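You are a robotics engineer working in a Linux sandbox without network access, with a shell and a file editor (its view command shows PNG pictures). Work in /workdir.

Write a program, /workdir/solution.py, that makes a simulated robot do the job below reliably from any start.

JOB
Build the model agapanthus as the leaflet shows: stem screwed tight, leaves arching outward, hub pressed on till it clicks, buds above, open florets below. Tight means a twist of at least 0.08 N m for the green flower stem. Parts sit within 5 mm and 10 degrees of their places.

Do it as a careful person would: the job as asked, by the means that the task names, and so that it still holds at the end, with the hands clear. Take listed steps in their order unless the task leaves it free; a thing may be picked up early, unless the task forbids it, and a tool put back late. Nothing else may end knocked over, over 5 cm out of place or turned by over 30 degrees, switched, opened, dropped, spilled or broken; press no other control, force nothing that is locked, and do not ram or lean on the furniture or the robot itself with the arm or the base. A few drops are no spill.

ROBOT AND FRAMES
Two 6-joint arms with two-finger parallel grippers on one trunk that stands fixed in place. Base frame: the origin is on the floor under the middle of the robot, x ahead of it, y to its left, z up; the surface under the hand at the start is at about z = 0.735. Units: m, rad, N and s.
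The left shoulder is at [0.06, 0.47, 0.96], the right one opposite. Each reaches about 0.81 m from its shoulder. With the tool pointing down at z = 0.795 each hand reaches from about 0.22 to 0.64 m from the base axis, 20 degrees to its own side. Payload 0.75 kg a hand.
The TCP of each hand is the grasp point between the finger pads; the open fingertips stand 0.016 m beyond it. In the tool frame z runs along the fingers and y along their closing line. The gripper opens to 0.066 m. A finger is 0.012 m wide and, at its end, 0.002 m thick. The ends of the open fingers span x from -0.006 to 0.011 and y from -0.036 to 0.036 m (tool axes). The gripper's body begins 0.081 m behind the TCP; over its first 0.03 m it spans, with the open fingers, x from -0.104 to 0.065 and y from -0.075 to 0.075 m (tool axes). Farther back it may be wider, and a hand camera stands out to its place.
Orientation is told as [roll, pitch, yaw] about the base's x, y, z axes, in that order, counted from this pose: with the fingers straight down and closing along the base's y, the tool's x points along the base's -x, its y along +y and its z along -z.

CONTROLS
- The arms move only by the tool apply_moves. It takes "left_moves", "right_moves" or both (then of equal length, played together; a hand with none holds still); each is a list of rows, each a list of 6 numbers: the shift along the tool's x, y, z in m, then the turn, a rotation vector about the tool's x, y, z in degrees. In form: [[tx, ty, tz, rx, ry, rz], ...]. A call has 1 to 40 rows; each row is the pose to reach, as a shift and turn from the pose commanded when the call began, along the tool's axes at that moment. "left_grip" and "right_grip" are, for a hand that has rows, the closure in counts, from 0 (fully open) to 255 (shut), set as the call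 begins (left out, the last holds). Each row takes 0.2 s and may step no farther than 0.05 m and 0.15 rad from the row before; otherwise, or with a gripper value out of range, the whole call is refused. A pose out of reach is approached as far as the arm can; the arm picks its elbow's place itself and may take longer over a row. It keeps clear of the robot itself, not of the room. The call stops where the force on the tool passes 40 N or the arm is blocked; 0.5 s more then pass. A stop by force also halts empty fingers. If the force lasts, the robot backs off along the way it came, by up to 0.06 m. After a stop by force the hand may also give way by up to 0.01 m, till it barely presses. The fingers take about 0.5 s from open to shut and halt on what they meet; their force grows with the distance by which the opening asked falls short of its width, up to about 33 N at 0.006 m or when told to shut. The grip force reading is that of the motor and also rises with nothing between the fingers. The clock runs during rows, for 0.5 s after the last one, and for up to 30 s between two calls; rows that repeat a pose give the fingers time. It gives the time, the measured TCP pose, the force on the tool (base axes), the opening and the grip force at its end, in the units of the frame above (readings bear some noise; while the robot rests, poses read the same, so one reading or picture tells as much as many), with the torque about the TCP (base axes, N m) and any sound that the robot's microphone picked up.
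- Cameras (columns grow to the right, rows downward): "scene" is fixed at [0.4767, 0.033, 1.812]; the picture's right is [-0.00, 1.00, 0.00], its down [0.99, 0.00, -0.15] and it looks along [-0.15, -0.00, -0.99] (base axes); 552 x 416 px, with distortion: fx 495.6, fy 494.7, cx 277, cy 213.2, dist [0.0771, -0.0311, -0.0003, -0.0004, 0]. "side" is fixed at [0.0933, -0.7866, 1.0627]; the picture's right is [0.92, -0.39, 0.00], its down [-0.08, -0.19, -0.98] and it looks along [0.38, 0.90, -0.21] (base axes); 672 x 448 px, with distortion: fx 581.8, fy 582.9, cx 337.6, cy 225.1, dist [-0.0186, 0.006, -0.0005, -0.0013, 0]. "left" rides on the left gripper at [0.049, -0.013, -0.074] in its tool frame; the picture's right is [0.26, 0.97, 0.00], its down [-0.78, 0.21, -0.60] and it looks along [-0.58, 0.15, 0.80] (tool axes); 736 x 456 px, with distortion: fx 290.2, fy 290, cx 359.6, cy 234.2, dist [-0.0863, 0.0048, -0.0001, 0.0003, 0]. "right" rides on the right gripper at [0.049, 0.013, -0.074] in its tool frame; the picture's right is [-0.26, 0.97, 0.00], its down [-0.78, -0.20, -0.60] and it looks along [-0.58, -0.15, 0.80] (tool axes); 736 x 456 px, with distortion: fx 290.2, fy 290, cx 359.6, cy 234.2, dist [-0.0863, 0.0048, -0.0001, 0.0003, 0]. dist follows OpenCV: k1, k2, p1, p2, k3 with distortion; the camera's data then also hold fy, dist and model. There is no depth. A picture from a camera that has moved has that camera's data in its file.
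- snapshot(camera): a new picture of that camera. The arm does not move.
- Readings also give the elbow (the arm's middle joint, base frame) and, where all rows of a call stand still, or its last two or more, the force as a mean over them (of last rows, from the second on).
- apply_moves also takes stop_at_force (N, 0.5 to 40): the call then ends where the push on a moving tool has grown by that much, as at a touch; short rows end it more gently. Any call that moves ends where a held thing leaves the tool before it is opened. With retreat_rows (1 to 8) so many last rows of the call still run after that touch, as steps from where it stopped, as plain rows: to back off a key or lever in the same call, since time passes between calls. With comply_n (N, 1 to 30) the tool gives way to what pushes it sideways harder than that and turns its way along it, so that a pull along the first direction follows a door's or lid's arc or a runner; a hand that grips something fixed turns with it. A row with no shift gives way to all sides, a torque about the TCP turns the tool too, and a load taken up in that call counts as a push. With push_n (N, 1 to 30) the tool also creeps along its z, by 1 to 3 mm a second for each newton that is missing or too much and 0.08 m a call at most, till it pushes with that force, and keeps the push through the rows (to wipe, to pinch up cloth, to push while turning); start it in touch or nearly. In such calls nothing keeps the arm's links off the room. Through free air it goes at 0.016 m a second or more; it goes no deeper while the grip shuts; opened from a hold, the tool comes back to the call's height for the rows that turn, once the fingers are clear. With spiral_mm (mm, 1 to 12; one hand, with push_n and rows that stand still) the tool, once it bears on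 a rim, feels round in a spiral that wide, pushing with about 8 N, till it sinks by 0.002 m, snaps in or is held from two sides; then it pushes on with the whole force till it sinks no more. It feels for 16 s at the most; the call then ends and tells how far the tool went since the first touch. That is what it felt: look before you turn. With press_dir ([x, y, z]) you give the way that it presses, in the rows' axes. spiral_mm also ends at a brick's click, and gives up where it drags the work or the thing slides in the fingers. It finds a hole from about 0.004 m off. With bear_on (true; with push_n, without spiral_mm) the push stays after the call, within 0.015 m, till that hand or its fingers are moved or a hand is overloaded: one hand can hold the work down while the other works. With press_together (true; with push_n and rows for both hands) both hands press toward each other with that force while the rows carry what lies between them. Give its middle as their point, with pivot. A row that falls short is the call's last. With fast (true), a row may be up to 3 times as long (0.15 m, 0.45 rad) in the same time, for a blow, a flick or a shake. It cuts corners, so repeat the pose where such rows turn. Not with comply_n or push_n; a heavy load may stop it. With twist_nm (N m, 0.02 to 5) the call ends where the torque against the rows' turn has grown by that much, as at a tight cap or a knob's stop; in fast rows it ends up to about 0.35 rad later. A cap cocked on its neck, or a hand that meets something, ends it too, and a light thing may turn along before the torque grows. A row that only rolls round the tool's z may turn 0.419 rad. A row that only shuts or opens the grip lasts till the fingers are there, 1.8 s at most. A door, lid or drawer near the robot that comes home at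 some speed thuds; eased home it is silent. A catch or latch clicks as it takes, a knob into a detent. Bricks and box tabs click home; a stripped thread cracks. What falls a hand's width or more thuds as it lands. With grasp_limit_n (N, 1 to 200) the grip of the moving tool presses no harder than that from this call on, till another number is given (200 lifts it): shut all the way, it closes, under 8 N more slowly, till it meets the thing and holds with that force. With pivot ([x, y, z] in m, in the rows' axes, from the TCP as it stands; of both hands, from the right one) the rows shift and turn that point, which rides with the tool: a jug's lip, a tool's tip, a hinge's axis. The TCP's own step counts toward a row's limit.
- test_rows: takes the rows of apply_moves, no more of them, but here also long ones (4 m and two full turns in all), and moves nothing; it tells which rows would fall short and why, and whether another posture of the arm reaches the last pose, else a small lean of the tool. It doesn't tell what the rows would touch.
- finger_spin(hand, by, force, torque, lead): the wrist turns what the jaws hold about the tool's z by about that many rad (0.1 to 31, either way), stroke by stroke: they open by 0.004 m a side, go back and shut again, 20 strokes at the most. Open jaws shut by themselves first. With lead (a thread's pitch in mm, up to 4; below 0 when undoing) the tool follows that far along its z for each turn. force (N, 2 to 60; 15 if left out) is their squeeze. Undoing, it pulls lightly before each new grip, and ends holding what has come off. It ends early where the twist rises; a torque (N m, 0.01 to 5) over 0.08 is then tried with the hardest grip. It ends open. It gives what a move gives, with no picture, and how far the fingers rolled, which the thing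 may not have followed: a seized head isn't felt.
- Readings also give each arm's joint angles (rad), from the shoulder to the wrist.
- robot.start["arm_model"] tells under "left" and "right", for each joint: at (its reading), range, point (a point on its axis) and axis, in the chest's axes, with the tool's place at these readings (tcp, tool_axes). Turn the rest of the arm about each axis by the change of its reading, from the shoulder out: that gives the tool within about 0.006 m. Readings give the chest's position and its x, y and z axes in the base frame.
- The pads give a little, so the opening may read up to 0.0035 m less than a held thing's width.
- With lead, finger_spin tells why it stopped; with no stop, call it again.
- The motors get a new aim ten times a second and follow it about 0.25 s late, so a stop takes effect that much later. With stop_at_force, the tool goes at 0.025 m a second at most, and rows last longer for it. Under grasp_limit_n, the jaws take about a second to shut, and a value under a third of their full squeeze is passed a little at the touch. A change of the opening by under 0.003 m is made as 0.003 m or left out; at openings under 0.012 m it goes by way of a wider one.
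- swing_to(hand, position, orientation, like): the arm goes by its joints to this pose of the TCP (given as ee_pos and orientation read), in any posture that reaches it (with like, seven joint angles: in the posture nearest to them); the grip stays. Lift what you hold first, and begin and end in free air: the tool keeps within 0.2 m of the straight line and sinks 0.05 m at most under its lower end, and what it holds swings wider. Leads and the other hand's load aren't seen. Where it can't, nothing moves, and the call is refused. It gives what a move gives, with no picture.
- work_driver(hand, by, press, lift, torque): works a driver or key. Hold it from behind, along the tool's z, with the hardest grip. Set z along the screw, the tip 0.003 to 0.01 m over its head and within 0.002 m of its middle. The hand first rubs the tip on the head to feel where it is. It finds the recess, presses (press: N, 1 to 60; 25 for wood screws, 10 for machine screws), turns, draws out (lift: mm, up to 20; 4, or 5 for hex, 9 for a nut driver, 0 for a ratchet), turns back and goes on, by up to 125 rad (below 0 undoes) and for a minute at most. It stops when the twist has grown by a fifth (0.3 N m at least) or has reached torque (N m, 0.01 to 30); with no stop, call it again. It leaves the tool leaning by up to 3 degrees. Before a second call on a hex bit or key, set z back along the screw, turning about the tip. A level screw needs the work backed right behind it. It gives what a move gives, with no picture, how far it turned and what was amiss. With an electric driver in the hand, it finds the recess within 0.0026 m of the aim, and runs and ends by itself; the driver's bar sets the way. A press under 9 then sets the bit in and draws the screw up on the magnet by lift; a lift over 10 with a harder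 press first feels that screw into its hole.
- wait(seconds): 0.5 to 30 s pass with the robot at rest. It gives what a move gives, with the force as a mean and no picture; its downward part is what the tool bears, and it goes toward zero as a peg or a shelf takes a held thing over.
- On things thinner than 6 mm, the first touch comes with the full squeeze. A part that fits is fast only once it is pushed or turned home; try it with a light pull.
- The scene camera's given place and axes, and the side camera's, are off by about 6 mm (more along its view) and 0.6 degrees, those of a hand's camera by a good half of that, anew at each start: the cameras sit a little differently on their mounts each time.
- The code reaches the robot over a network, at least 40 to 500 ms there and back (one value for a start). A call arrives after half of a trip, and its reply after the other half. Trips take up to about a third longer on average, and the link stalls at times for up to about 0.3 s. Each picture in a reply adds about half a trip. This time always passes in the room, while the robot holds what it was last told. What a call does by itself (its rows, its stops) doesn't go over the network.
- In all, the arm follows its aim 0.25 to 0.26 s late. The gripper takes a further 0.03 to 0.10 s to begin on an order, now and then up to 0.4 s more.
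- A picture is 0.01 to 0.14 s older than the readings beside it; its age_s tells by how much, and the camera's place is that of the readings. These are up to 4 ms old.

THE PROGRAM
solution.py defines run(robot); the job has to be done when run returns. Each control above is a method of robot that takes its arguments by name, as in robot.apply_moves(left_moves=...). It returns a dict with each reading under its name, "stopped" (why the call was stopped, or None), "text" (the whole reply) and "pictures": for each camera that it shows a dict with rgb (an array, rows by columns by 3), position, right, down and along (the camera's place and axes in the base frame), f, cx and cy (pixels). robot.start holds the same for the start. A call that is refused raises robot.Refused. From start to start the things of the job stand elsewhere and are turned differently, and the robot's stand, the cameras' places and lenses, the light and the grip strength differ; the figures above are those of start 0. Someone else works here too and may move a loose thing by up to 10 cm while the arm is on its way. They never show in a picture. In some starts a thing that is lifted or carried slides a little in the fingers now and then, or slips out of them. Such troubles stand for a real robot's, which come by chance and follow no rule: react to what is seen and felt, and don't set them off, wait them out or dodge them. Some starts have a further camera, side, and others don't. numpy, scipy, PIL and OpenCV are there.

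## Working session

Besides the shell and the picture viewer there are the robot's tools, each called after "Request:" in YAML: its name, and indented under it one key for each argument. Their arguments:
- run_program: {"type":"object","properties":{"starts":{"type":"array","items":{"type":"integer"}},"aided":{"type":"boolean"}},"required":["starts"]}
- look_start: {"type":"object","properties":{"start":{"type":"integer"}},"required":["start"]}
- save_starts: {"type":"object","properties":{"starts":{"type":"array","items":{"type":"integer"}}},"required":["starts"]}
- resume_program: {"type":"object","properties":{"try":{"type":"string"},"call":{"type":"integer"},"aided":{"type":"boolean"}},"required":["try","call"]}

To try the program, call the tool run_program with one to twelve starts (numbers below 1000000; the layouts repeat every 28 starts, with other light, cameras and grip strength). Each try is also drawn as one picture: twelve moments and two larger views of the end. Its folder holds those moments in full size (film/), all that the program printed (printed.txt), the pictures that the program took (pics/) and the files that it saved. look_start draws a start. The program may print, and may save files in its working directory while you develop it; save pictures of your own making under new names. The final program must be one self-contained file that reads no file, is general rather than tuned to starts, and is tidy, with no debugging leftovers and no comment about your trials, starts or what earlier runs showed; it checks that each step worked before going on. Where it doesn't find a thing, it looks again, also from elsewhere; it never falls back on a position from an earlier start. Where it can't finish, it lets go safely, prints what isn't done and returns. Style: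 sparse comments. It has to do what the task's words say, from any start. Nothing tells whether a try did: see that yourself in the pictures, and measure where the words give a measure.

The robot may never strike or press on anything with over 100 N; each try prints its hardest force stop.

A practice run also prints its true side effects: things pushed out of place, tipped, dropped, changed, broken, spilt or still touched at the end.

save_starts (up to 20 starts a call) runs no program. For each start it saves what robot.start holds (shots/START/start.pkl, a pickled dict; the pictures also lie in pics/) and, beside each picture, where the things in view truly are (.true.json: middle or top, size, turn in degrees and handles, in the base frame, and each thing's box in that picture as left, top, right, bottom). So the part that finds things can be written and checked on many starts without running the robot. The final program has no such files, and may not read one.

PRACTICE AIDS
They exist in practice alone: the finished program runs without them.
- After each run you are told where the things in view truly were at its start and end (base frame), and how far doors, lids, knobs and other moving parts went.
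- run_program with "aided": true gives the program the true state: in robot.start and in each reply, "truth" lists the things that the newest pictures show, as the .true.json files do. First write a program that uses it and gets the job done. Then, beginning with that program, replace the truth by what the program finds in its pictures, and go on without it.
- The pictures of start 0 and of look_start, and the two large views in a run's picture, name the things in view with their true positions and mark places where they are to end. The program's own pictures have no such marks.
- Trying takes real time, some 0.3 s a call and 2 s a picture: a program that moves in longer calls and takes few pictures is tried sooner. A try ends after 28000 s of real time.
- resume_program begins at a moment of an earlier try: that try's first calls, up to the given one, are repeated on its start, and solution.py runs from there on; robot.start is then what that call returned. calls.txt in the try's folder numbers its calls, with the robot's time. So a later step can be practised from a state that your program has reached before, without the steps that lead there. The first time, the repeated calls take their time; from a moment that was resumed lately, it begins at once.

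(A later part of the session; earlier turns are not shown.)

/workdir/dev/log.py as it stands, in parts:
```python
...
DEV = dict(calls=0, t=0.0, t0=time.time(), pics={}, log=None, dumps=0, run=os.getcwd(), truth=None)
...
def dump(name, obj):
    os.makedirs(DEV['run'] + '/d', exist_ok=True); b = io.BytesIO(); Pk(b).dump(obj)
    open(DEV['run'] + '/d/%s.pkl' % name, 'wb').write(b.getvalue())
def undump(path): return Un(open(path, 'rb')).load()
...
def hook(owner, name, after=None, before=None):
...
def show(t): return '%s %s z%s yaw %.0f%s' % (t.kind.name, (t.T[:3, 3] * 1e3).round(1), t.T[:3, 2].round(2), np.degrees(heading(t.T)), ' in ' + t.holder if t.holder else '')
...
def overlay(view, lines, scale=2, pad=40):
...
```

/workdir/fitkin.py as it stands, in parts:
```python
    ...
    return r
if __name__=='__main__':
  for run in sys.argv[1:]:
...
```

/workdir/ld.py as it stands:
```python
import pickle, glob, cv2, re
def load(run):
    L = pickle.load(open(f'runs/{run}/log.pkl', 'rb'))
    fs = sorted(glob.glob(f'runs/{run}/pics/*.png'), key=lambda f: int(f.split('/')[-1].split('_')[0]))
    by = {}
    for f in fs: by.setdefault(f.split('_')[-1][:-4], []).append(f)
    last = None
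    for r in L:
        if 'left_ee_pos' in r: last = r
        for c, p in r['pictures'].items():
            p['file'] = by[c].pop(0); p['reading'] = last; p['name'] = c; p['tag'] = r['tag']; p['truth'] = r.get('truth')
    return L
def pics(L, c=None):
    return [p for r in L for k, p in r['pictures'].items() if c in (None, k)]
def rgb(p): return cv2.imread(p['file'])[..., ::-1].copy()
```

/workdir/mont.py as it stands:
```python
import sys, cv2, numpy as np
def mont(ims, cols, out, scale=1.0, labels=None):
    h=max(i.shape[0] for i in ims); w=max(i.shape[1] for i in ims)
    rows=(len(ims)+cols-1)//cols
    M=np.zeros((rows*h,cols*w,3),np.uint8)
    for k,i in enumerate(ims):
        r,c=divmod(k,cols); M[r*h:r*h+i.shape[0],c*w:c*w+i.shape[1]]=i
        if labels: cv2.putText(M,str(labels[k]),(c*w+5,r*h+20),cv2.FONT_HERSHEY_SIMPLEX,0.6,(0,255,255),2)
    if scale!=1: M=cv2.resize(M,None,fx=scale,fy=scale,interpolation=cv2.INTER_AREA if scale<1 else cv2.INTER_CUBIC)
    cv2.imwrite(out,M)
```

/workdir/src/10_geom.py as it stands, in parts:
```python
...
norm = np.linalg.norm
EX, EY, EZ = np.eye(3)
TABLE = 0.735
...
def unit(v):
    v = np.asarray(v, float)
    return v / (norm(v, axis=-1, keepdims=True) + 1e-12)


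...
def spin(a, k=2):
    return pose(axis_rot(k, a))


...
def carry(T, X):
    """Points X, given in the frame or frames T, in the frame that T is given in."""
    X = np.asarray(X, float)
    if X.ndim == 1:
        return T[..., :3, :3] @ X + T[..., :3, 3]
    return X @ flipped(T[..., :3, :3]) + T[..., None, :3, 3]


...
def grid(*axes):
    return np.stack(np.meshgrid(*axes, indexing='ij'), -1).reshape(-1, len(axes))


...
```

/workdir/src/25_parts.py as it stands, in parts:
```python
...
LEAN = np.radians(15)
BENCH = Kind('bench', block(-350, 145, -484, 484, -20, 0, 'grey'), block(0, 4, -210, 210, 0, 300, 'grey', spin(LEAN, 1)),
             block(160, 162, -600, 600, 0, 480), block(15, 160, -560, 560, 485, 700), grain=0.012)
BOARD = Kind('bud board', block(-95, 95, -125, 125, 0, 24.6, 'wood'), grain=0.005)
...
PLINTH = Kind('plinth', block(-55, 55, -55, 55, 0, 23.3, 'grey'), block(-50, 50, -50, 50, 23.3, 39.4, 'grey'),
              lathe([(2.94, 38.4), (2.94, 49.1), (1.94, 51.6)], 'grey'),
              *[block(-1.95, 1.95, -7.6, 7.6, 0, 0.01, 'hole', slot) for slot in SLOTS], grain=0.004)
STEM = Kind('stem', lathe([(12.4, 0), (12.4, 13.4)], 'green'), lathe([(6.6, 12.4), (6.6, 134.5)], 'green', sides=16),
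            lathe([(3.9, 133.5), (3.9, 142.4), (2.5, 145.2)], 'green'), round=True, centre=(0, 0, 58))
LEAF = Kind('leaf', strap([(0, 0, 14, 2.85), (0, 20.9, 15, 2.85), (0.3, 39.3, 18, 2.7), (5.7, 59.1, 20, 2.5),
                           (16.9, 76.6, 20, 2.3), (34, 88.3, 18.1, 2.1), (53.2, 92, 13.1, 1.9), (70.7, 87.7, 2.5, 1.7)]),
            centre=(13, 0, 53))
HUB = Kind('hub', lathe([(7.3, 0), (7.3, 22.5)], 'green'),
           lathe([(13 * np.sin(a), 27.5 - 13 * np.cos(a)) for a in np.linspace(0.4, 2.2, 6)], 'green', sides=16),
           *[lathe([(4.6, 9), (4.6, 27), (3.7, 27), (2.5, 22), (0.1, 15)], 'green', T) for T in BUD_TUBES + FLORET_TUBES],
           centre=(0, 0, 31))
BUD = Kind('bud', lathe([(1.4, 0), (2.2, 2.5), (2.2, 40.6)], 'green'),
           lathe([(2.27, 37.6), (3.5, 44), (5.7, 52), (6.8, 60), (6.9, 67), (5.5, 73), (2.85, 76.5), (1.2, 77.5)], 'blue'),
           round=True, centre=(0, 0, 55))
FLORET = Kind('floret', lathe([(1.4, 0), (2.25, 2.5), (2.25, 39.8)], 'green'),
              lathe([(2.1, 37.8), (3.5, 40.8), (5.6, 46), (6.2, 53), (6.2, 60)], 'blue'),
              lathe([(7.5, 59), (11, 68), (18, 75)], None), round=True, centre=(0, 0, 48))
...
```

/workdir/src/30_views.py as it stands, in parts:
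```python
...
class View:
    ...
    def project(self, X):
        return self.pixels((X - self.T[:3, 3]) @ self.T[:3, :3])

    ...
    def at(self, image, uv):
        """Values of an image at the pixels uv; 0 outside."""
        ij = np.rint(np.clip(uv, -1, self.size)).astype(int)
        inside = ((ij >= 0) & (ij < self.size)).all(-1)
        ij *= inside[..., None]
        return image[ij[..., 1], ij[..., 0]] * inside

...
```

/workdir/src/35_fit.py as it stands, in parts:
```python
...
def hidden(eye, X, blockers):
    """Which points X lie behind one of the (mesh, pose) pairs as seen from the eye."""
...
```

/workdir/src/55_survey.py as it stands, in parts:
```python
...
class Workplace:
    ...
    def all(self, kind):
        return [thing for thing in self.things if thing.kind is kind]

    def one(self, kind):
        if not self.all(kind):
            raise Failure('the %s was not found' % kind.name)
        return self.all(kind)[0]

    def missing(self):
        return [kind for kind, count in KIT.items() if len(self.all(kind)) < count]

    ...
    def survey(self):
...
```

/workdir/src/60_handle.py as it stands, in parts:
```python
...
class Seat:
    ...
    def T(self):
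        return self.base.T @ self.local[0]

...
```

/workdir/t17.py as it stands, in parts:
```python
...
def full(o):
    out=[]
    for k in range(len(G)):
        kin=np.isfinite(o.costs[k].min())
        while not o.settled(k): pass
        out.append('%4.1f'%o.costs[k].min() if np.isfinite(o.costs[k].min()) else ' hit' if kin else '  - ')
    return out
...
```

Request:
run_program:
  starts: [0,1,2,3,4,5]
  aided: true

```text
start 0: the program ran to its end; ended at 122 s after 58 calls; force stops 0; side effects: none; picture: runs/028_start0/film.png
truly, at the start (base frame, m): stone plinth middle [0.5, 0.041, 0.761], turned -113.0 degrees; strap leaf middle [0.375, -0.302, 0.786], turned -90.0 degrees; strap leaf middle [0.425, -0.302, 0.786], turned -90.0 degrees; strap leaf middle [0.475, -0.302, 0.786], turned -90.0 degrees; strap leaf middle [0.525, -0.302, 0.786], turned -90.0 degrees; purple bud middle [0.388, 0.398, 0.778], turned -88.0 degrees; purple bud middle [0.389, 0.333, 0.778], turned -88.0 degrees; purple bud middle [0.391, 0.268, 0.778], turned -88.0 degrees; purple bud middle [0.393, 0.203, 0.778], turned -88.0 degrees; purple bud middle [0.458, 0.4, 0.778], turned -88.0 degrees; purple bud middle [0.459, 0.335, 0.778], turned -88.0 degrees; open blue floret middle [0.321, 0.105, 0.745], turned 54.0 degrees; open blue floret middle [0.264, 0.162, 0.739], turned 114.0 degrees; open blue floret middle [0.414, 0.444, 0.745], turned 82.0 degrees; open blue floret middle [0.569, 0.178, 0.745], turned -66.0 degrees; open blue floret middle [0.573, 0.242, 0.745], turned 173.0 degrees
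truly, at the end (base frame, m): stone plinth middle [0.5, 0.041, 0.761], turned -113.0 degrees; strap leaf middle [0.375, -0.302, 0.786], turned -90.0 degrees; strap leaf middle [0.425, -0.302, 0.786], turned -90.0 degrees; strap leaf middle [0.475, -0.302, 0.786], turned -90.0 degrees; strap leaf middle [0.525, -0.302, 0.786], turned -90.0 degrees; purple bud middle [0.388, 0.398, 0.778], turned -88.0 degrees; purple bud middle [0.389, 0.333, 0.778], turned -88.0 degrees; purple bud middle [0.391, 0.268, 0.778], turned -88.0 degrees; purple bud middle [0.393, 0.203, 0.778], turned -88.0 degrees; purple bud middle [0.458, 0.4, 0.778], turned -88.0 degrees; purple bud middle [0.459, 0.335, 0.778], turned -88.0 degrees; open blue floret middle [0.321, 0.105, 0.745], turned 54.0 degrees; open blue floret middle [0.264, 0.162, 0.739], turned 114.0 degrees; open blue floret middle [0.414, 0.444, 0.745], turned 82.0 degrees; open blue floret middle [0.569, 0.178, 0.745], turned -66.0 degrees; open blue floret middle [0.573, 0.242, 0.745], turned 173.0 degrees

start 1: the program ran to its end; ended at 131 s after 57 calls; force stops 0; side effects: none; picture: runs/028_start1/film.png
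truly, at the start (base frame, m): stone plinth middle [0.462, -0.048, 0.761], turned -78.0 degrees; strap leaf middle [0.378, -0.341, 0.786], turned -92.0 degrees; strap leaf middle [0.428, -0.343, 0.786], turned -92.0 degrees; strap leaf middle [0.478, -0.345, 0.786], turned -92.0 degrees; strap leaf middle [0.528, -0.347, 0.786], turned -92.0 degrees; purple bud middle [0.38, 0.348, 0.778], turned -90.0 degrees; purple bud middle [0.38, 0.283, 0.778], turned -90.0 degrees; purple bud middle [0.38, 0.218, 0.778], turned -90.0 degrees; purple bud middle [0.38, 0.153, 0.778], turned -90.0 degrees; purple bud middle [0.45, 0.348, 0.778], turned -90.0 degrees; purple bud middle [0.45, 0.282, 0.778], turned -90.0 degrees; open blue floret middle [0.528, 0.412, 0.745], turned -85.0 degrees; open blue floret middle [0.38, 0.07, 0.745], turned 116.0 degrees; open blue floret middle [0.661, 0.284, 0.745], turned -68.0 degrees; open blue floret middle [0.576, 0.389, 0.745], turned 53.0 degrees; open blue floret middle [0.286, 0.156, 0.745], turned 32.0 degrees
truly, at the end (base frame, m): stone plinth middle [0.462, -0.048, 0.761], turned -78.0 degrees; strap leaf middle [0.378, -0.341, 0.786], turned -92.0 degrees; strap leaf middle [0.428, -0.343, 0.786], turned -92.0 degrees; strap leaf middle [0.478, -0.345, 0.786], turned -92.0 degrees; strap leaf middle [0.528, -0.347, 0.786], turned -92.0 degrees; purple bud middle [0.38, 0.348, 0.778], turned -90.0 degrees; purple bud middle [0.38, 0.283, 0.778], turned -90.0 degrees; purple bud middle [0.38, 0.218, 0.778], turned -90.0 degrees; purple bud middle [0.38, 0.153, 0.778], turned -90.0 degrees; purple bud middle [0.45, 0.348, 0.778], turned -90.0 degrees; purple bud middle [0.45, 0.282, 0.778], turned -90.0 degrees; open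 blue floret middle [0.528, 0.412, 0.745], turned -85.0 degrees; open blue floret middle [0.38, 0.07, 0.745], turned 116.0 degrees; open blue floret middle [0.661, 0.284, 0.745], turned -68.0 degrees; open blue floret middle [0.576, 0.389, 0.745], turned 53.0 degrees; open blue floret middle [0.286, 0.156, 0.745], turned 32.0 degrees

start 2: the program ran to its end; ended at 137 s after 57 calls; force stops 0; side effects: none; picture: runs/028_start2/film.png
truly, at the start (base frame, m): stone plinth middle [0.399, 0.139, 0.761], turned -73.0 degrees; strap leaf middle [0.325, -0.152, 0.786], turned -90.0 degrees; strap leaf middle [0.375, -0.152, 0.786], turned -90.0 degrees; strap leaf middle [0.425, -0.152, 0.786], turned -90.0 degrees; strap leaf middle [0.475, -0.152, 0.786], turned -90.0 degrees; purple bud middle [0.33, 0.548, 0.778], turned -90.0 degrees; purple bud middle [0.33, 0.483, 0.778], turned -90.0 degrees; purple bud middle [0.33, 0.418, 0.778], turned -90.0 degrees; purple bud middle [0.33, 0.353, 0.778], turned -90.0 degrees; purple bud middle [0.4, 0.548, 0.778], turned -90.0 degrees; purple bud middle [0.4, 0.483, 0.778], turned -90.0 degrees; open blue floret middle [0.257, 0.234, 0.745], turned 12.0 degrees; open blue floret middle [0.517, -0.005, 0.745], turned -170.0 degrees; open blue floret middle [0.652, 0.454, 0.745], turned -58.0 degrees; open blue floret middle [0.326, 0.615, 0.745], turned -61.0 degrees; open blue floret middle [0.424, 0.298, 0.745], turned 59.0 degrees
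truly, at the end (base frame, m): stone plinth middle [0.399, 0.139, 0.761], turned -73.0 degrees; strap leaf middle [0.325, -0.152, 0.786], turned -90.0 degrees; strap leaf middle [0.375, -0.152, 0.786], turned -90.0 degrees; strap leaf middle [0.425, -0.152, 0.786], turned -90.0 degrees; strap leaf middle [0.475, -0.152, 0.786], turned -90.0 degrees; purple bud middle [0.33, 0.548, 0.778], turned -90.0 degrees; purple bud middle [0.33, 0.483, 0.778], turned -90.0 degrees; purple bud middle [0.33, 0.418, 0.778], turned -90.0 degrees; purple bud middle [0.33, 0.353, 0.778], turned -90.0 degrees; purple bud middle [0.4, 0.548, 0.778], turned -90.0 degrees; purple bud middle [0.4, 0.483, 0.778], turned -90.0 degrees; open blue floret middle [0.257, 0.234, 0.745], turned 12.0 degrees; open blue floret middle [0.517, -0.005, 0.745], turned -170.0 degrees; open blue floret middle [0.652, 0.454, 0.745], turned -58.0 degrees; open blue floret middle [0.326, 0.615, 0.745], turned -61.0 degrees; open blue floret middle [0.424, 0.298, 0.745], turned 59.0 degrees

start 3: the program ran to its end; ended at 277 s after 102 calls; force stops 0; side effects: none; picture: runs/028_start3/film.png
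truly, at the start (base frame, m): stone plinth middle [0.487, 0.045, 0.761], turned -86.0 degrees; strap leaf middle [0.373, -0.222, 0.786], turned -110.0 degrees; strap leaf middle [0.42, -0.239, 0.786], turned -110.0 degrees; strap leaf middle [0.467, -0.256, 0.786], turned -110.0 degrees; strap leaf middle [0.514, -0.274, 0.786], turned -110.0 degrees; purple bud middle [0.393, 0.446, 0.778], turned -89.0 degrees; purple bud middle [0.395, 0.381, 0.778], turned -89.0 degrees; purple bud middle [0.397, 0.316, 0.778], turned -89.0 degrees; purple bud middle [0.398, 0.251, 0.778], turned -89.0 degrees; purple bud middle [0.463, 0.448, 0.778], turned -89.0 degrees; purple bud middle [0.465, 0.383, 0.778], turned -89.0 degrees; open blue floret middle [0.387, -0.061, 0.745], turned -120.0 degrees; open blue floret middle [0.53, 0.144, 0.745], turned 172.0 degrees; open blue floret middle [0.584, 0.427, 0.745], turned -179.0 degrees; open blue floret middle [0.365, 0.129, 0.745], turned -55.0 degrees; open blue floret middle [0.635, 0.359, 0.745], turned -17.0 degrees
truly, at the end (base frame, m): stone plinth middle [0.487, 0.045, 0.761], turned -86.0 degrees; strap leaf middle [0.373, -0.222, 0.786], turned -110.0 degrees; strap leaf middle [0.42, -0.239, 0.786], turned -110.0 degrees; strap leaf middle [0.467, -0.256, 0.786], turned -110.0 degrees; strap leaf middle [0.514, -0.274, 0.786], turned -110.0 degrees; purple bud middle [0.393, 0.446, 0.778], turned -89.0 degrees; purple bud middle [0.395, 0.381, 0.778], turned -89.0 degrees; purple bud middle [0.397, 0.316, 0.778], turned -89.0 degrees; purple bud middle [0.398, 0.251, 0.778], turned -89.0 degrees; purple bud middle [0.463, 0.448, 0.778], turned -89.0 degrees; purple bud middle [0.465, 0.383, 0.778], turned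 -89.0 degrees; open blue floret middle [0.387, -0.061, 0.745], turned -120.0 degrees; open blue floret middle [0.53, 0.144, 0.745], turned 172.0 degrees; open blue floret middle [0.584, 0.427, 0.745], turned -179.0 degrees; open blue floret middle [0.365, 0.129, 0.745], turned -55.0 degrees; open blue floret middle [0.635, 0.359, 0.745], turned -17.0 degrees

start 4: the program ran to its end; ended at 115 s after 55 calls; force stops 0; side effects: none; picture: runs/028_start4/film.png
truly, at the start (base frame, m): stone plinth middle [0.462, -0.047, 0.761], turned -93.0 degrees; strap leaf middle [0.375, -0.33, 0.786], turned -90.0 degrees; strap leaf middle [0.425, -0.33, 0.786], turned -90.0 degrees; strap leaf middle [0.475, -0.331, 0.786], turned -90.0 degrees; strap leaf middle [0.525, -0.331, 0.786], turned -90.0 degrees; purple bud middle [0.38, 0.348, 0.778], turned -90.0 degrees; purple bud middle [0.38, 0.283, 0.778], turned -90.0 degrees; purple bud middle [0.38, 0.218, 0.778], turned -90.0 degrees; purple bud middle [0.38, 0.153, 0.778], turned -90.0 degrees; purple bud middle [0.45, 0.348, 0.778], turned -90.0 degrees; purple bud middle [0.45, 0.283, 0.778], turned -90.0 degrees; open blue floret middle [0.301, 0.347, 0.745], turned 160.0 degrees; open blue floret middle [0.309, 0.251, 0.745], turned 6.0 degrees; open blue floret middle [0.562, 0.083, 0.745], turned -67.0 degrees; open blue floret middle [0.46, 0.109, 0.745], turned -74.0 degrees; open blue floret middle [0.638, 0.231, 0.745], turned 75.0 degrees
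truly, at the end (base frame, m): stone plinth middle [0.462, -0.047, 0.761], turned -93.0 degrees; strap leaf middle [0.375, -0.33, 0.786], turned -90.0 degrees; strap leaf middle [0.425, -0.33, 0.786], turned -90.0 degrees; strap leaf middle [0.475, -0.331, 0.786], turned -90.0 degrees; strap leaf middle [0.525, -0.331, 0.786], turned -90.0 degrees; purple bud middle [0.38, 0.348, 0.778], turned -90.0 degrees; purple bud middle [0.38, 0.283, 0.778], turned -90.0 degrees; purple bud middle [0.38, 0.218, 0.778], turned -90.0 degrees; purple bud middle [0.38, 0.153, 0.778], turned -90.0 degrees; purple bud middle [0.45, 0.348, 0.778], turned -90.0 degrees; purple bud middle [0.45, 0.283, 0.778], turned -90.0 degrees; open blue floret middle [0.301, 0.347, 0.745], turned 160.0 degrees; open blue floret middle [0.309, 0.251, 0.745], turned 6.0 degrees; open blue floret middle [0.562, 0.083, 0.745], turned -67.0 degrees; open blue floret middle [0.46, 0.109, 0.745], turned -74.0 degrees; open blue floret middle [0.638, 0.231, 0.745], turned 75.0 degrees

start 5: the program ran to its end; ended at 133 s after 57 calls; force stops 0; side effects: none; picture: runs/028_start5/film.png
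truly, at the start (base frame, m): stone plinth middle [0.454, -0.05, 0.761], turned -56.0 degrees; strap leaf middle [0.375, -0.352, 0.786], turned -90.0 degrees; strap leaf middle [0.425, -0.352, 0.786], turned -90.0 degrees; strap leaf middle [0.475, -0.352, 0.786], turned -90.0 degrees; strap leaf middle [0.525, -0.352, 0.786], turned -90.0 degrees; purple bud middle [0.38, 0.348, 0.778], turned -90.0 degrees; purple bud middle [0.38, 0.283, 0.778], turned -90.0 degrees; purple bud middle [0.38, 0.218, 0.778], turned -90.0 degrees; purple bud middle [0.38, 0.153, 0.778], turned -90.0 degrees; purple bud middle [0.45, 0.348, 0.778], turned -90.0 degrees; purple bud middle [0.45, 0.283, 0.778], turned -90.0 degrees; open blue floret middle [0.311, 0.088, 0.745], turned 19.0 degrees; open blue floret middle [0.637, 0.286, 0.745], turned 6.0 degrees; open blue floret middle [0.339, 0.352, 0.745], turned -154.0 degrees; open blue floret middle [0.66, 0.333, 0.745], turned 140.0 degrees; open blue floret middle [0.303, 0.22, 0.745], turned 9.0 degrees
truly, at the end (base frame, m): stone plinth middle [0.454, -0.05, 0.761], turned -56.0 degrees; strap leaf middle [0.375, -0.352, 0.786], turned -90.0 degrees; strap leaf middle [0.425, -0.352, 0.786], turned -90.0 degrees; strap leaf middle [0.475, -0.352, 0.786], turned -90.0 degrees; strap leaf middle [0.525, -0.352, 0.786], turned -90.0 degrees; purple bud middle [0.38, 0.348, 0.778], turned -90.0 degrees; purple bud middle [0.38, 0.283, 0.778], turned -90.0 degrees; purple bud middle [0.38, 0.218, 0.778], turned -90.0 degrees; purple bud middle [0.38, 0.153, 0.778], turned -90.0 degrees; purple bud middle [0.45, 0.348, 0.778], turned -90.0 degrees; purple bud middle [0.45, 0.283, 0.778], turned -90.0 degrees; open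 blue floret middle [0.311, 0.088, 0.745], turned 19.0 degrees; open blue floret middle [0.637, 0.286, 0.745], turned 6.0 degrees; open blue floret middle [0.339, 0.352, 0.745], turned -154.0 degrees; open blue floret middle [0.66, 0.333, 0.745], turned 140.0 degrees; open blue floret middle [0.303, 0.22, 0.745], turned 9.0 degrees
```

```bash
cd /workdir; for s in 0 1 2 3 4 5; do echo "== $s"; cat runs/028_start$s/trace.txt; done
cat > sv.py <<'EOF'
from off import *
import sys
def report(h, w):
    names = {'floret': FLORET, 'bud': BUD, 'plinth': PLINTH, 'leaf': LEAF}; out = []
    for t in h.truth:
        kind = names[t['name'].split()[-1]]; c = np.array(t['centre'])
        d = [carry(x.T, kind.mesh.middle) - c for x in w.all(kind)]
        d = min(d, key=norm) if d else np.full(3, 9)
        if norm(d) > 0.004: out.append((kind.name, c, (d * 1e3).round()))
    return out
if __name__ == '__main__':
  for run in sys.argv[1:]:
    h = undump(glob.glob('runs/%s/d/views_*.pkl' % run)[0]); w = h.place; t = time.time()
    w.calibrate = lambda: h.views; w.body.look = lambda *a: []
    w.survey(); print(run, 'cpu %.0f' % (time.time() - t), 'missing', [(k.name, len(w.all(k))) for k in w.missing()], *report(h, w), sep='\n  ')
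    print('  ', *[show(t) for t in w.all(HUB) + w.all(STEM)])
EOF
(python sv.py 028_start0 028_start1 028_start2 > v/1.txt 2>&1 &  python sv.py 028_start3 028_start4 028_start5 > v/2.txt 2>&1; wait); cat v/1.txt v/2.txt
```

```text
== 0
[24 t50 w30 c1] mount True
[48 t101 w63 c1] mount True
[55 t116 w78 c7] fitting [232 291 228 279 328 337 336 282 148   8   9 354 267 209 394 364 365 395 362 106 103  66]
[58 t116 w82 c8] POINT views_58
[58 t116 w82 c8] mem 220.236
== 1
[23 t49 w30 c1] mount True
[47 t108 w66 c1] mount True
[54 t124 w82 c8] fitting [189 255 170 229 268 306 188 266  68   6  12 166 181 289 211 314 300 269 264  54  36  28]
[57 t124 w87 c8] POINT views_57
[57 t124 w87 c8] mem 220.028
== 2
[23 t57 w34 c1] mount True
[47 t111 w69 c1] mount True
[54 t129 w87 c8] fitting [197 352 231 244 261 273 276 274 139  29  14  99 122 264 308 296 304 125 346  63   8   3]
[57 t129 w92 c8] POINT views_57
[57 t129 w92 c8] mem 219.688
== 3
[23 t55 w33 c1] mount False
[45 t109 w66 c1] mount True
[52 t128 w83 c7] fitting [229 255 208 205 314 280 273 293  55  11 261 200 203 187 262 250 215 215  77  21  12]
[69 t185 w119 c7] mount True
[99 t259 w183 c26] fitting [228 256 220 196 296 281 268 314  77  29 227 196 213 172 260 220 227 188  70  25  18  62 259 304 285 292 251 267 298  92   7  13 126 283 303 283 143 130 143 245 163  12   5]
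[102 t259 w193 c26] POINT views_102
[102 t259 w193 c26] mem 257.384
== 4
[23 t50 w32 c1] mount True
[45 t94 w62 c1] mount True
[52 t108 w78 c8] fitting [215 225 201 304 300 378 372 325  56   4 390 338 494 312 304 409 343 343  84 103 134]
[55 t108 w82 c8] POINT views_55
[55 t108 w82 c8] mem 219.592
== 5
[23 t50 w30 c1] mount True
[47 t106 w65 c2] mount True
[54 t125 w82 c8] fitting [239 292 224 286 214 347 374 362 171   7   4 365 328 442 303 282 397 324 315  91 100  14]
[57 t125 w87 c8] POINT views_57
[57 t125 w87 c8] mem 220.916
028_start0
  cpu 13
  missing
  [('floret', 3)]
  ('leaf', array([ 0.475, -0.302,  0.786]), array([ 1., -4.,  2.]))
  ('leaf', array([ 0.525, -0.302,  0.786]), array([ 2., -4.,  2.]))
  ('floret', array([0.414, 0.444, 0.745]), array([ 157., -269.,   -1.]))
  ('floret', array([0.573, 0.242, 0.745]), array([ -2., -67.,  -1.]))
   hub [ 448.8 -115.7  735.1] z[-0.01  0.02  1.  ] yaw 14 stem [ 507.1 -212.6  740.5] z[-0.    0.01  1.  ] yaw -0
028_start1
  cpu 14
  missing
  []
  ('plinth', array([ 0.462, -0.048,  0.761]), array([-6.,  2.,  0.]))
  ('leaf', array([ 0.378, -0.341,  0.786]), array([-5.,  1.,  1.]))
  ('leaf', array([ 0.428, -0.343,  0.786]), array([-5.,  2.,  1.]))
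  ('leaf', array([ 0.478, -0.345,  0.786]), array([-5.,  2.,  1.]))
  ('leaf', array([ 0.528, -0.347,  0.786]), array([-4.,  3.,  1.]))
  ('bud', array([0.38 , 0.348, 0.778]), array([-8.,  1., -1.]))
  ('bud', array([0.38 , 0.283, 0.778]), array([-7.,  1., -0.]))
  ('bud', array([0.38 , 0.218, 0.778]), array([-7.,  1., -0.]))
  ('bud', array([0.38 , 0.153, 0.778]), array([-7.,  1.,  1.]))
  ('bud', array([0.45 , 0.348, 0.778]), array([-7.,  2., -1.]))
  ('bud', array([0.45 , 0.282, 0.778]), array([-7.,  2., -1.]))
  ('floret', array([0.528, 0.412, 0.745]), array([-8.,  3., -0.]))
  ('floret', array([0.38 , 0.07 , 0.745]), array([-6.,  2.,  1.]))
  ('floret', array([0.661, 0.284, 0.745]), array([-8.,  3.,  1.]))
  ('floret', array([0.576, 0.389, 0.745]), array([-6.,  2.,  1.]))
  ('floret', array([0.286, 0.156, 0.745]), array([-7.,  1.,  0.]))
   hub [314.7 -74.8 733.7] z[ 0.01 -0.03  1.  ] yaw -36 stem [ 506.6 -250.9  739.5] z[-0. -0.  1.] yaw -2
028_start2
  cpu 11
  missing
  [('bud', 3), ('floret', 3)]
  ('leaf', array([ 0.325, -0.152,  0.786]), array([ 4.,  2., -1.]))
  ('leaf', array([ 0.375, -0.152,  0.786]), array([ 4.,  2., -0.]))
  ('leaf', array([ 0.425, -0.152,  0.786]), array([4., 3., 0.]))
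  ('leaf', array([ 0.475, -0.152,  0.786]), array([ 4.,  3., -0.]))
  ('bud', array([0.33 , 0.483, 0.778]), array([ 2., 67.,  1.]))
  ('bud', array([0.33 , 0.418, 0.778]), array([  2., 132.,   1.]))
  ('bud', array([0.33 , 0.353, 0.778]), array([  2., 197.,   1.]))
  ('bud', array([0.4  , 0.483, 0.778]), array([ 2., 67.,  2.]))
  ('floret', array([ 0.517, -0.005,  0.745]), array([ 3.,  3., -1.]))
  ('floret', array([0.652, 0.454, 0.745]), array([-222., -154.,   -0.]))
  ('floret', array([0.326, 0.615, 0.745]), array([ 104., -315.,   -0.]))
  ('floret', array([0.424, 0.298, 0.745]), array([ 6.,  2., -0.]))
   hub [418.6  18.5 733.9] z[-0.    0.02  1.  ] yaw -43 stem [458.6 -56.5 738.7] z[ 0. -0.  1.] yaw 0
028_start3
  cpu 19
  missing
  []
  ('bud', array([0.393, 0.446, 0.778]), array([ -1., -65.,  -1.]))
   hub [ 399.5 -140.8  739. ] z[-0.    0.01  1.  ] yaw -4 stem [ 523.6 -179.6  739.9] z[0. 0. 1.] yaw -20
028_start4
  cpu 11
  missing
  []
  ('leaf', array([ 0.425, -0.33 ,  0.786]), array([ 0., -4., -0.]))
  ('floret', array([0.301, 0.347, 0.745]), array([ 2., -2.,  3.]))
  ('floret', array([0.638, 0.231, 0.745]), array([ 2., -4.,  1.]))
   hub [ 431.8 -225.6  738. ] z[-0.   -0.04  1.  ] yaw 31 stem [ 505.5 -241.4  739.5] z[0. 0. 1.] yaw -1
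028_start5
  cpu 12
  missing
  [('floret', 4)]
  ('plinth', array([ 0.454, -0.05 ,  0.761]), array([-6., -2., -0.]))
  ('leaf', array([ 0.375, -0.352,  0.786]), array([-7., -2., -1.]))
  ('leaf', array([ 0.425, -0.352,  0.786]), array([-6., -2., -1.]))
  ('leaf', array([ 0.475, -0.352,  0.786]), array([-6., -1.,  0.]))
  ('leaf', array([ 0.525, -0.352,  0.786]), array([-6., -1., -0.]))
  ('bud', array([0.38 , 0.348, 0.778]), array([-6., -1., -0.]))
  ('bud', array([0.38 , 0.283, 0.778]), array([-6., -2., -1.]))
  ('bud', array([0.38 , 0.218, 0.778]), array([-6., 63., -1.]))
  ('bud', array([0.38 , 0.153, 0.778]), array([-6., -2., -1.]))
  ('bud', array([0.45 , 0.348, 0.778]), array([-6., -1., -0.]))
  ('bud', array([0.45 , 0.283, 0.778]), array([-6., -2., -0.]))
  ('floret', array([0.311, 0.088, 0.745]), array([-6., -1., -0.]))
  ('floret', array([0.637, 0.286, 0.745]), array([-6., -3., -0.]))
  ('floret', array([0.339, 0.352, 0.745]), array([ -42., -134.,    1.]))
  ('floret', array([0.66 , 0.333, 0.745]), array([-6.,  1.,  2.]))
  ('floret', array([0.303, 0.22 , 0.745]), array([-6., -2.,  1.]))
   hub [ 350.6 -178.2  731.8] z[-0.06  0.02  1.  ] yaw 54 stem [ 498.8 -260.4  738.7] z[ 0. -0.  1.] yaw 0
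```

```bash
cd /workdir && cat > t20.py <<'EOF'
from sv import *
import off
ims=[];lab=[]
def rec(r, rig, spreads, views, *a, **k): rec.last=(r,views)
hook(vars(off),'fit',after=rec)
def after(s, rig, thing, *a, **k):
    if thing.kind in (BUD,FLORET) and s<0.62 and len(k)==0:
        print('  low',round(s,2),show(thing)); r,views=rec.last
        for v in views[:3]: ims.append(overlay(v,[l for l in r[thing] if l.view is v],pad=10)); lab.append('%s %.2f %s'%(run[-2:],s,v.name))
hook(vars(off),'settle',after=after)
for run in sys.argv[1:]:
    h = undump(glob.glob('runs/%s/d/views_*.pkl' % run)[0]); w = h.place; t = time.time()
    w.calibrate = lambda: h.views; w.body.look = lambda *a: []
    w.survey(); print(*[show(t) for t in w.all(BUD)+w.all(BOARD)],sep='\n')
mont(ims[:36],6,'v/a.png',0.55,lab)
EOF
python t20.py 028_start2
```

```text
  low 0.58 floret [255.  268.3 748.6] z[ 0.09 -0.97 -0.22] yaw 180
  low 0.29 floret [414.9 268.4 784.7] z[ 0.39  0.55 -0.74] yaw -46
  low 0.05 floret [596.  422.8 744.2] z[ 0.96  0.22 -0.16] yaw 117
  low 0.13 floret [388.4 459.1 848.7] z[ 0.26  0.53 -0.81] yaw 4
  low 0.09 floret [314.  548.7 800.9] z[ 0.27 -0.96  0.07] yaw -166
  low 0.33 floret [315.6 550.2 754.3] z[-0.25  0.96 -0.08] yaw 45
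  low 0.3 bud [416.8 279.5 789.3] z[ 0.33  0.36 -0.87] yaw -180
  low 0.16 bud [420.9 250.8 799.2] z[ 0.17  0.63 -0.75] yaw 123
  low 0.24 bud [575.3 471.8 757.9] z[ 0.78 -0.61 -0.12] yaw -141
  low 0.41 bud [399.7 477.5 863.8] z[ 0.02  0.12 -0.99] yaw 57
  low 0.42 bud [308.8 547.3 800.9] z[ 0.32 -0.94  0.11] yaw 25
  low 0.34 bud [413.7 328.1 724.6] z[ 0.39 -0.73  0.56] yaw 81
bud [332.  548.9 740. ] z[-0.01  0.02  1.  ] yaw 0
bud [401.7 550.3 741.2] z[-0.   -0.01  1.  ] yaw 0
bud [681.2 475.8 738.4] z[-0.81 -0.54  0.24] yaw -41
bud board [402.  452.6 735.3] z[-0. -0.  1.] yaw 0
```

View /workdir/v/a.png

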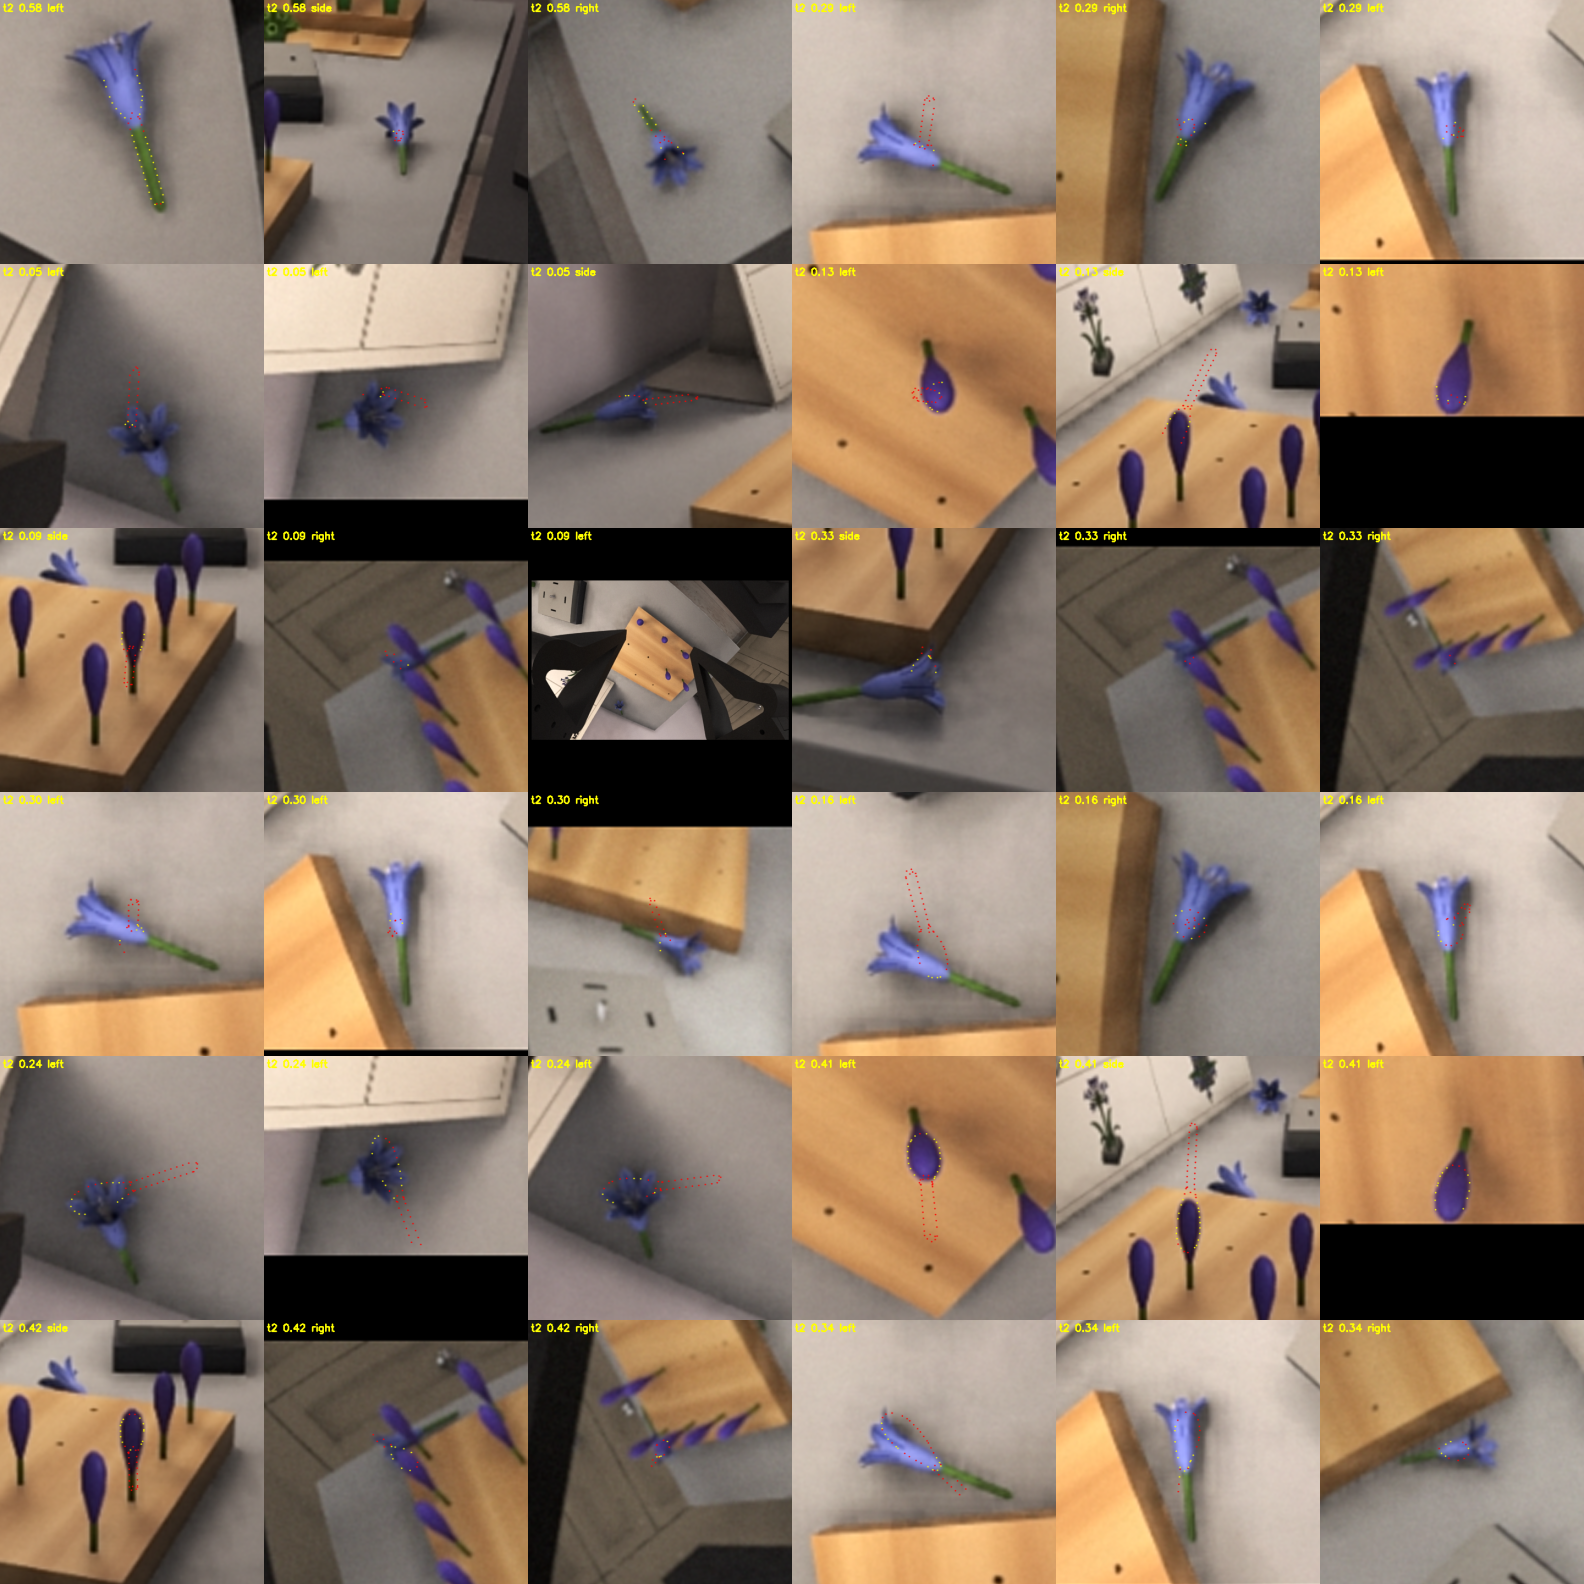

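```bash
cd /workdir && cat > t21.py <<'EOF'
from sv import *
import json
S=[]
for s in range(6):
    run='028_start%d'%s
    h = undump(glob.glob('runs/%s/d/views_*.pkl' % run)[0]); w = h.place
    w.calibrate = lambda: h.views; w.body.look = lambda *a: []
    w.survey(); del w.calibrate, w.body.look
    DEV['run']='runs/'+run; dump('found',h)
    for name in sorted({v.name for v in h.views}):
        C={}
        for v in h.views:
            if v.name!=name: continue
            bl=[(t.mesh,t.T) for t in w.things]
            def samp(key,X,own=None,r=1):
                X=np.atleast_2d(X); uv=v.project(X); ok=(v.at(v.free,uv)>0)&~hidden(v.T[:3,3],X,[(t.mesh,t.T) for t in w.things if t is not own])&(r*v.focal[0]/norm(X-v.T[:3,3],axis=1)>1.2)
                if own is not None and own.kind.round: ok&=np.abs(unit(X-v.T[:3,3])@own.T[:3,2])<0.75
                ij=np.rint(uv[ok]).astype(int); C.setdefault(key,[]).extend(v.rgb[ij[:,1],ij[:,0]].tolist())
            samp('table',grid(np.arange(.34,.55,.02),np.arange(-.1,.3,.02),(TABLE+.001,)))
            samp('paper',carry(w.one(BENCH).T@spin(LEAN,1),grid((-.002,),np.arange(-.2,.2,.02),np.arange(.02,.28,.02))))
            for t in w.all(BUD):
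                if t.T[2,2]>.9: samp('budstalk',carry(t.T,np.outer((.025,.03),EZ)),t,.0022); samp('bud',carry(t.T,np.outer((.055,.065),EZ)),t)
            for t in w.all(FLORET): samp('flostalk',carry(t.T,np.outer((.01,.02,.03),EZ)),t,.0022); samp('floret',carry(t.T,np.outer((.047,.055),EZ)),t)
            for t in w.all(STEM): samp('stem',carry(t.T,np.outer((.05,.1),EZ)),t)
            for t in w.all(BOARD): samp('wood',carry(t.T,grid((-.03,.03),(-.06,0,.06),(.0255,))))
        S.append((s,name,C))
pickle.dump(S,open('v/S.pkl','wb'))
EOF
python t21.py; cat > t22.py <<'EOF'
import pickle,numpy as np
S=pickle.load(open('v/S.pkl','rb'))
K=['table','paper','wood','stem','budstalk','flostalk','bud','floret']
print(' '*8,*['%-13s'%k for k in K])
for s,name,C in S:
    print(s,'%-6s'%name,*['%3d %3d %3d |'%tuple(np.median(C[k],0)) if C.get(k) else ' '*12+'|' for k in K])
EOF
python t22.py
```

```text
         table         paper         wood          stem          budstalk      flostalk      bud           floret       
0 left   168 165 158 | 226 216 203 | 205 162 106 |  67 101  37 |  59  56  24 |  69  91  45 |  58  42 107 | 103 113 186 |
0 right  170 164 157 | 225 211 197 | 195 148  95 |  58  85  32 |  54  58  17 |  50  63  33 |  60  42 105 |  81  87 145 |
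0 scene  218 193 175 | 253 233 206 | 255 188 118 |             |             |             |             | 141 138 207 |
0 side   153 163 163 | 206 213 208 | 181 154 111 |  34  55  22 |             |  59  73  53 |  45  37  90 |  52  63 109 |
1 left   138 124 123 | 200 180 174 | 179 129  90 |  58  83  31 |  50  44  15 |  61  74  40 |  49  32  85 |  92  93 164 |
1 right  154 141 133 | 220 202 186 | 202 148  95 |  66  94  36 |  52  43  11 |  79 100  45 |  58  39  96 |  91  93 152 |
1 scene  136 124 115 | 197 181 165 | 179 131  86 |             |             |             |             |  89  81  84 |
1 side   107  95  90 | 194 176 161 | 164 117  77 |  27  37  11 |  36  31   1 |  94  98  70 |  42  27  70 |  79  78 115 |
2 left   176 164 153 | 239 221 202 | 214 157 101 |  67  97  35 |             |  85 112  51 |             | 136 141 221 |
2 right  159 152 146 | 217 208 194 | 188 145  91 |  47  69  25 |             |  75  98  48 |  55  39  97 | 113 122 191 |
2 scene  174 160 149 | 236 217 199 | 206 157 103 |             |             |             |             |  99  94 115 |
2 side   162 151 142 | 224 208 193 | 196 148 106 |  64  94  35 |  41  36   6 |             |  44  31  78 |  74  57  64 |
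3 left    77  74  74 | 190 183 180 | 122  89  63 |  56  84  35 |  29  31   9 |  45  59  31 |  38  28  71 |  72  78 137 |
3 right   81  80  78 | 209 204 196 | 124  92  63 |  59  93  37 |  24  31   7 |  52  72  33 |  37  26  68 |  76  83 140 |
3 scene  108 106 107 | 223 225 226 | 161 128  91 |             |             |             |             |  74  80 118 |
3 side    84  77  74 | 217 201 195 | 131  92  65 | 138 128 125 |             |  43  40  41 |  92  69  50 |  34  34  53 |
4 left   154 151 147 | 228 228 217 | 203 167 112 |  76 119  44 |  49  49  15 |  79 105  53 |  65  47 121 | 124 137 210 |
4 right  154 151 144 | 220 216 202 | 190 153 103 |  70 110  39 |  56  57  18 |  78 105  50 |  60  42 111 | 127 137 208 |
4 scene  194 181 169 | 217 203 191 | 235 188 129 |             |             |             |             | 158 159 224 |
4 side   163 151 143 | 251 238 218 | 220 172 115 |  67 100  39 |  69  71  27 |  90  95  46 |  69  51 125 |  97  99 149 |
5 left   131 125 116 | 213 199 177 | 174 131  84 |  60  85  32 |             |  64  85  43 |  59  41 103 |  94 101 169 |
5 right  112 106  99 | 189 175 155 | 144 106  68 |  52  76  26 |  39  40  11 |  60  77  40 |  44  31  77 |  88  95 156 |
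5 scene  111 103  96 | 193 175 154 | 155 112  72 |             |             |             |             |  79  81 124 |
5 side   103  91  81 | 198 171 146 | 157 109  70 |  35  44  15 |  42  30   3 |             |  45  29  68 |             |
```

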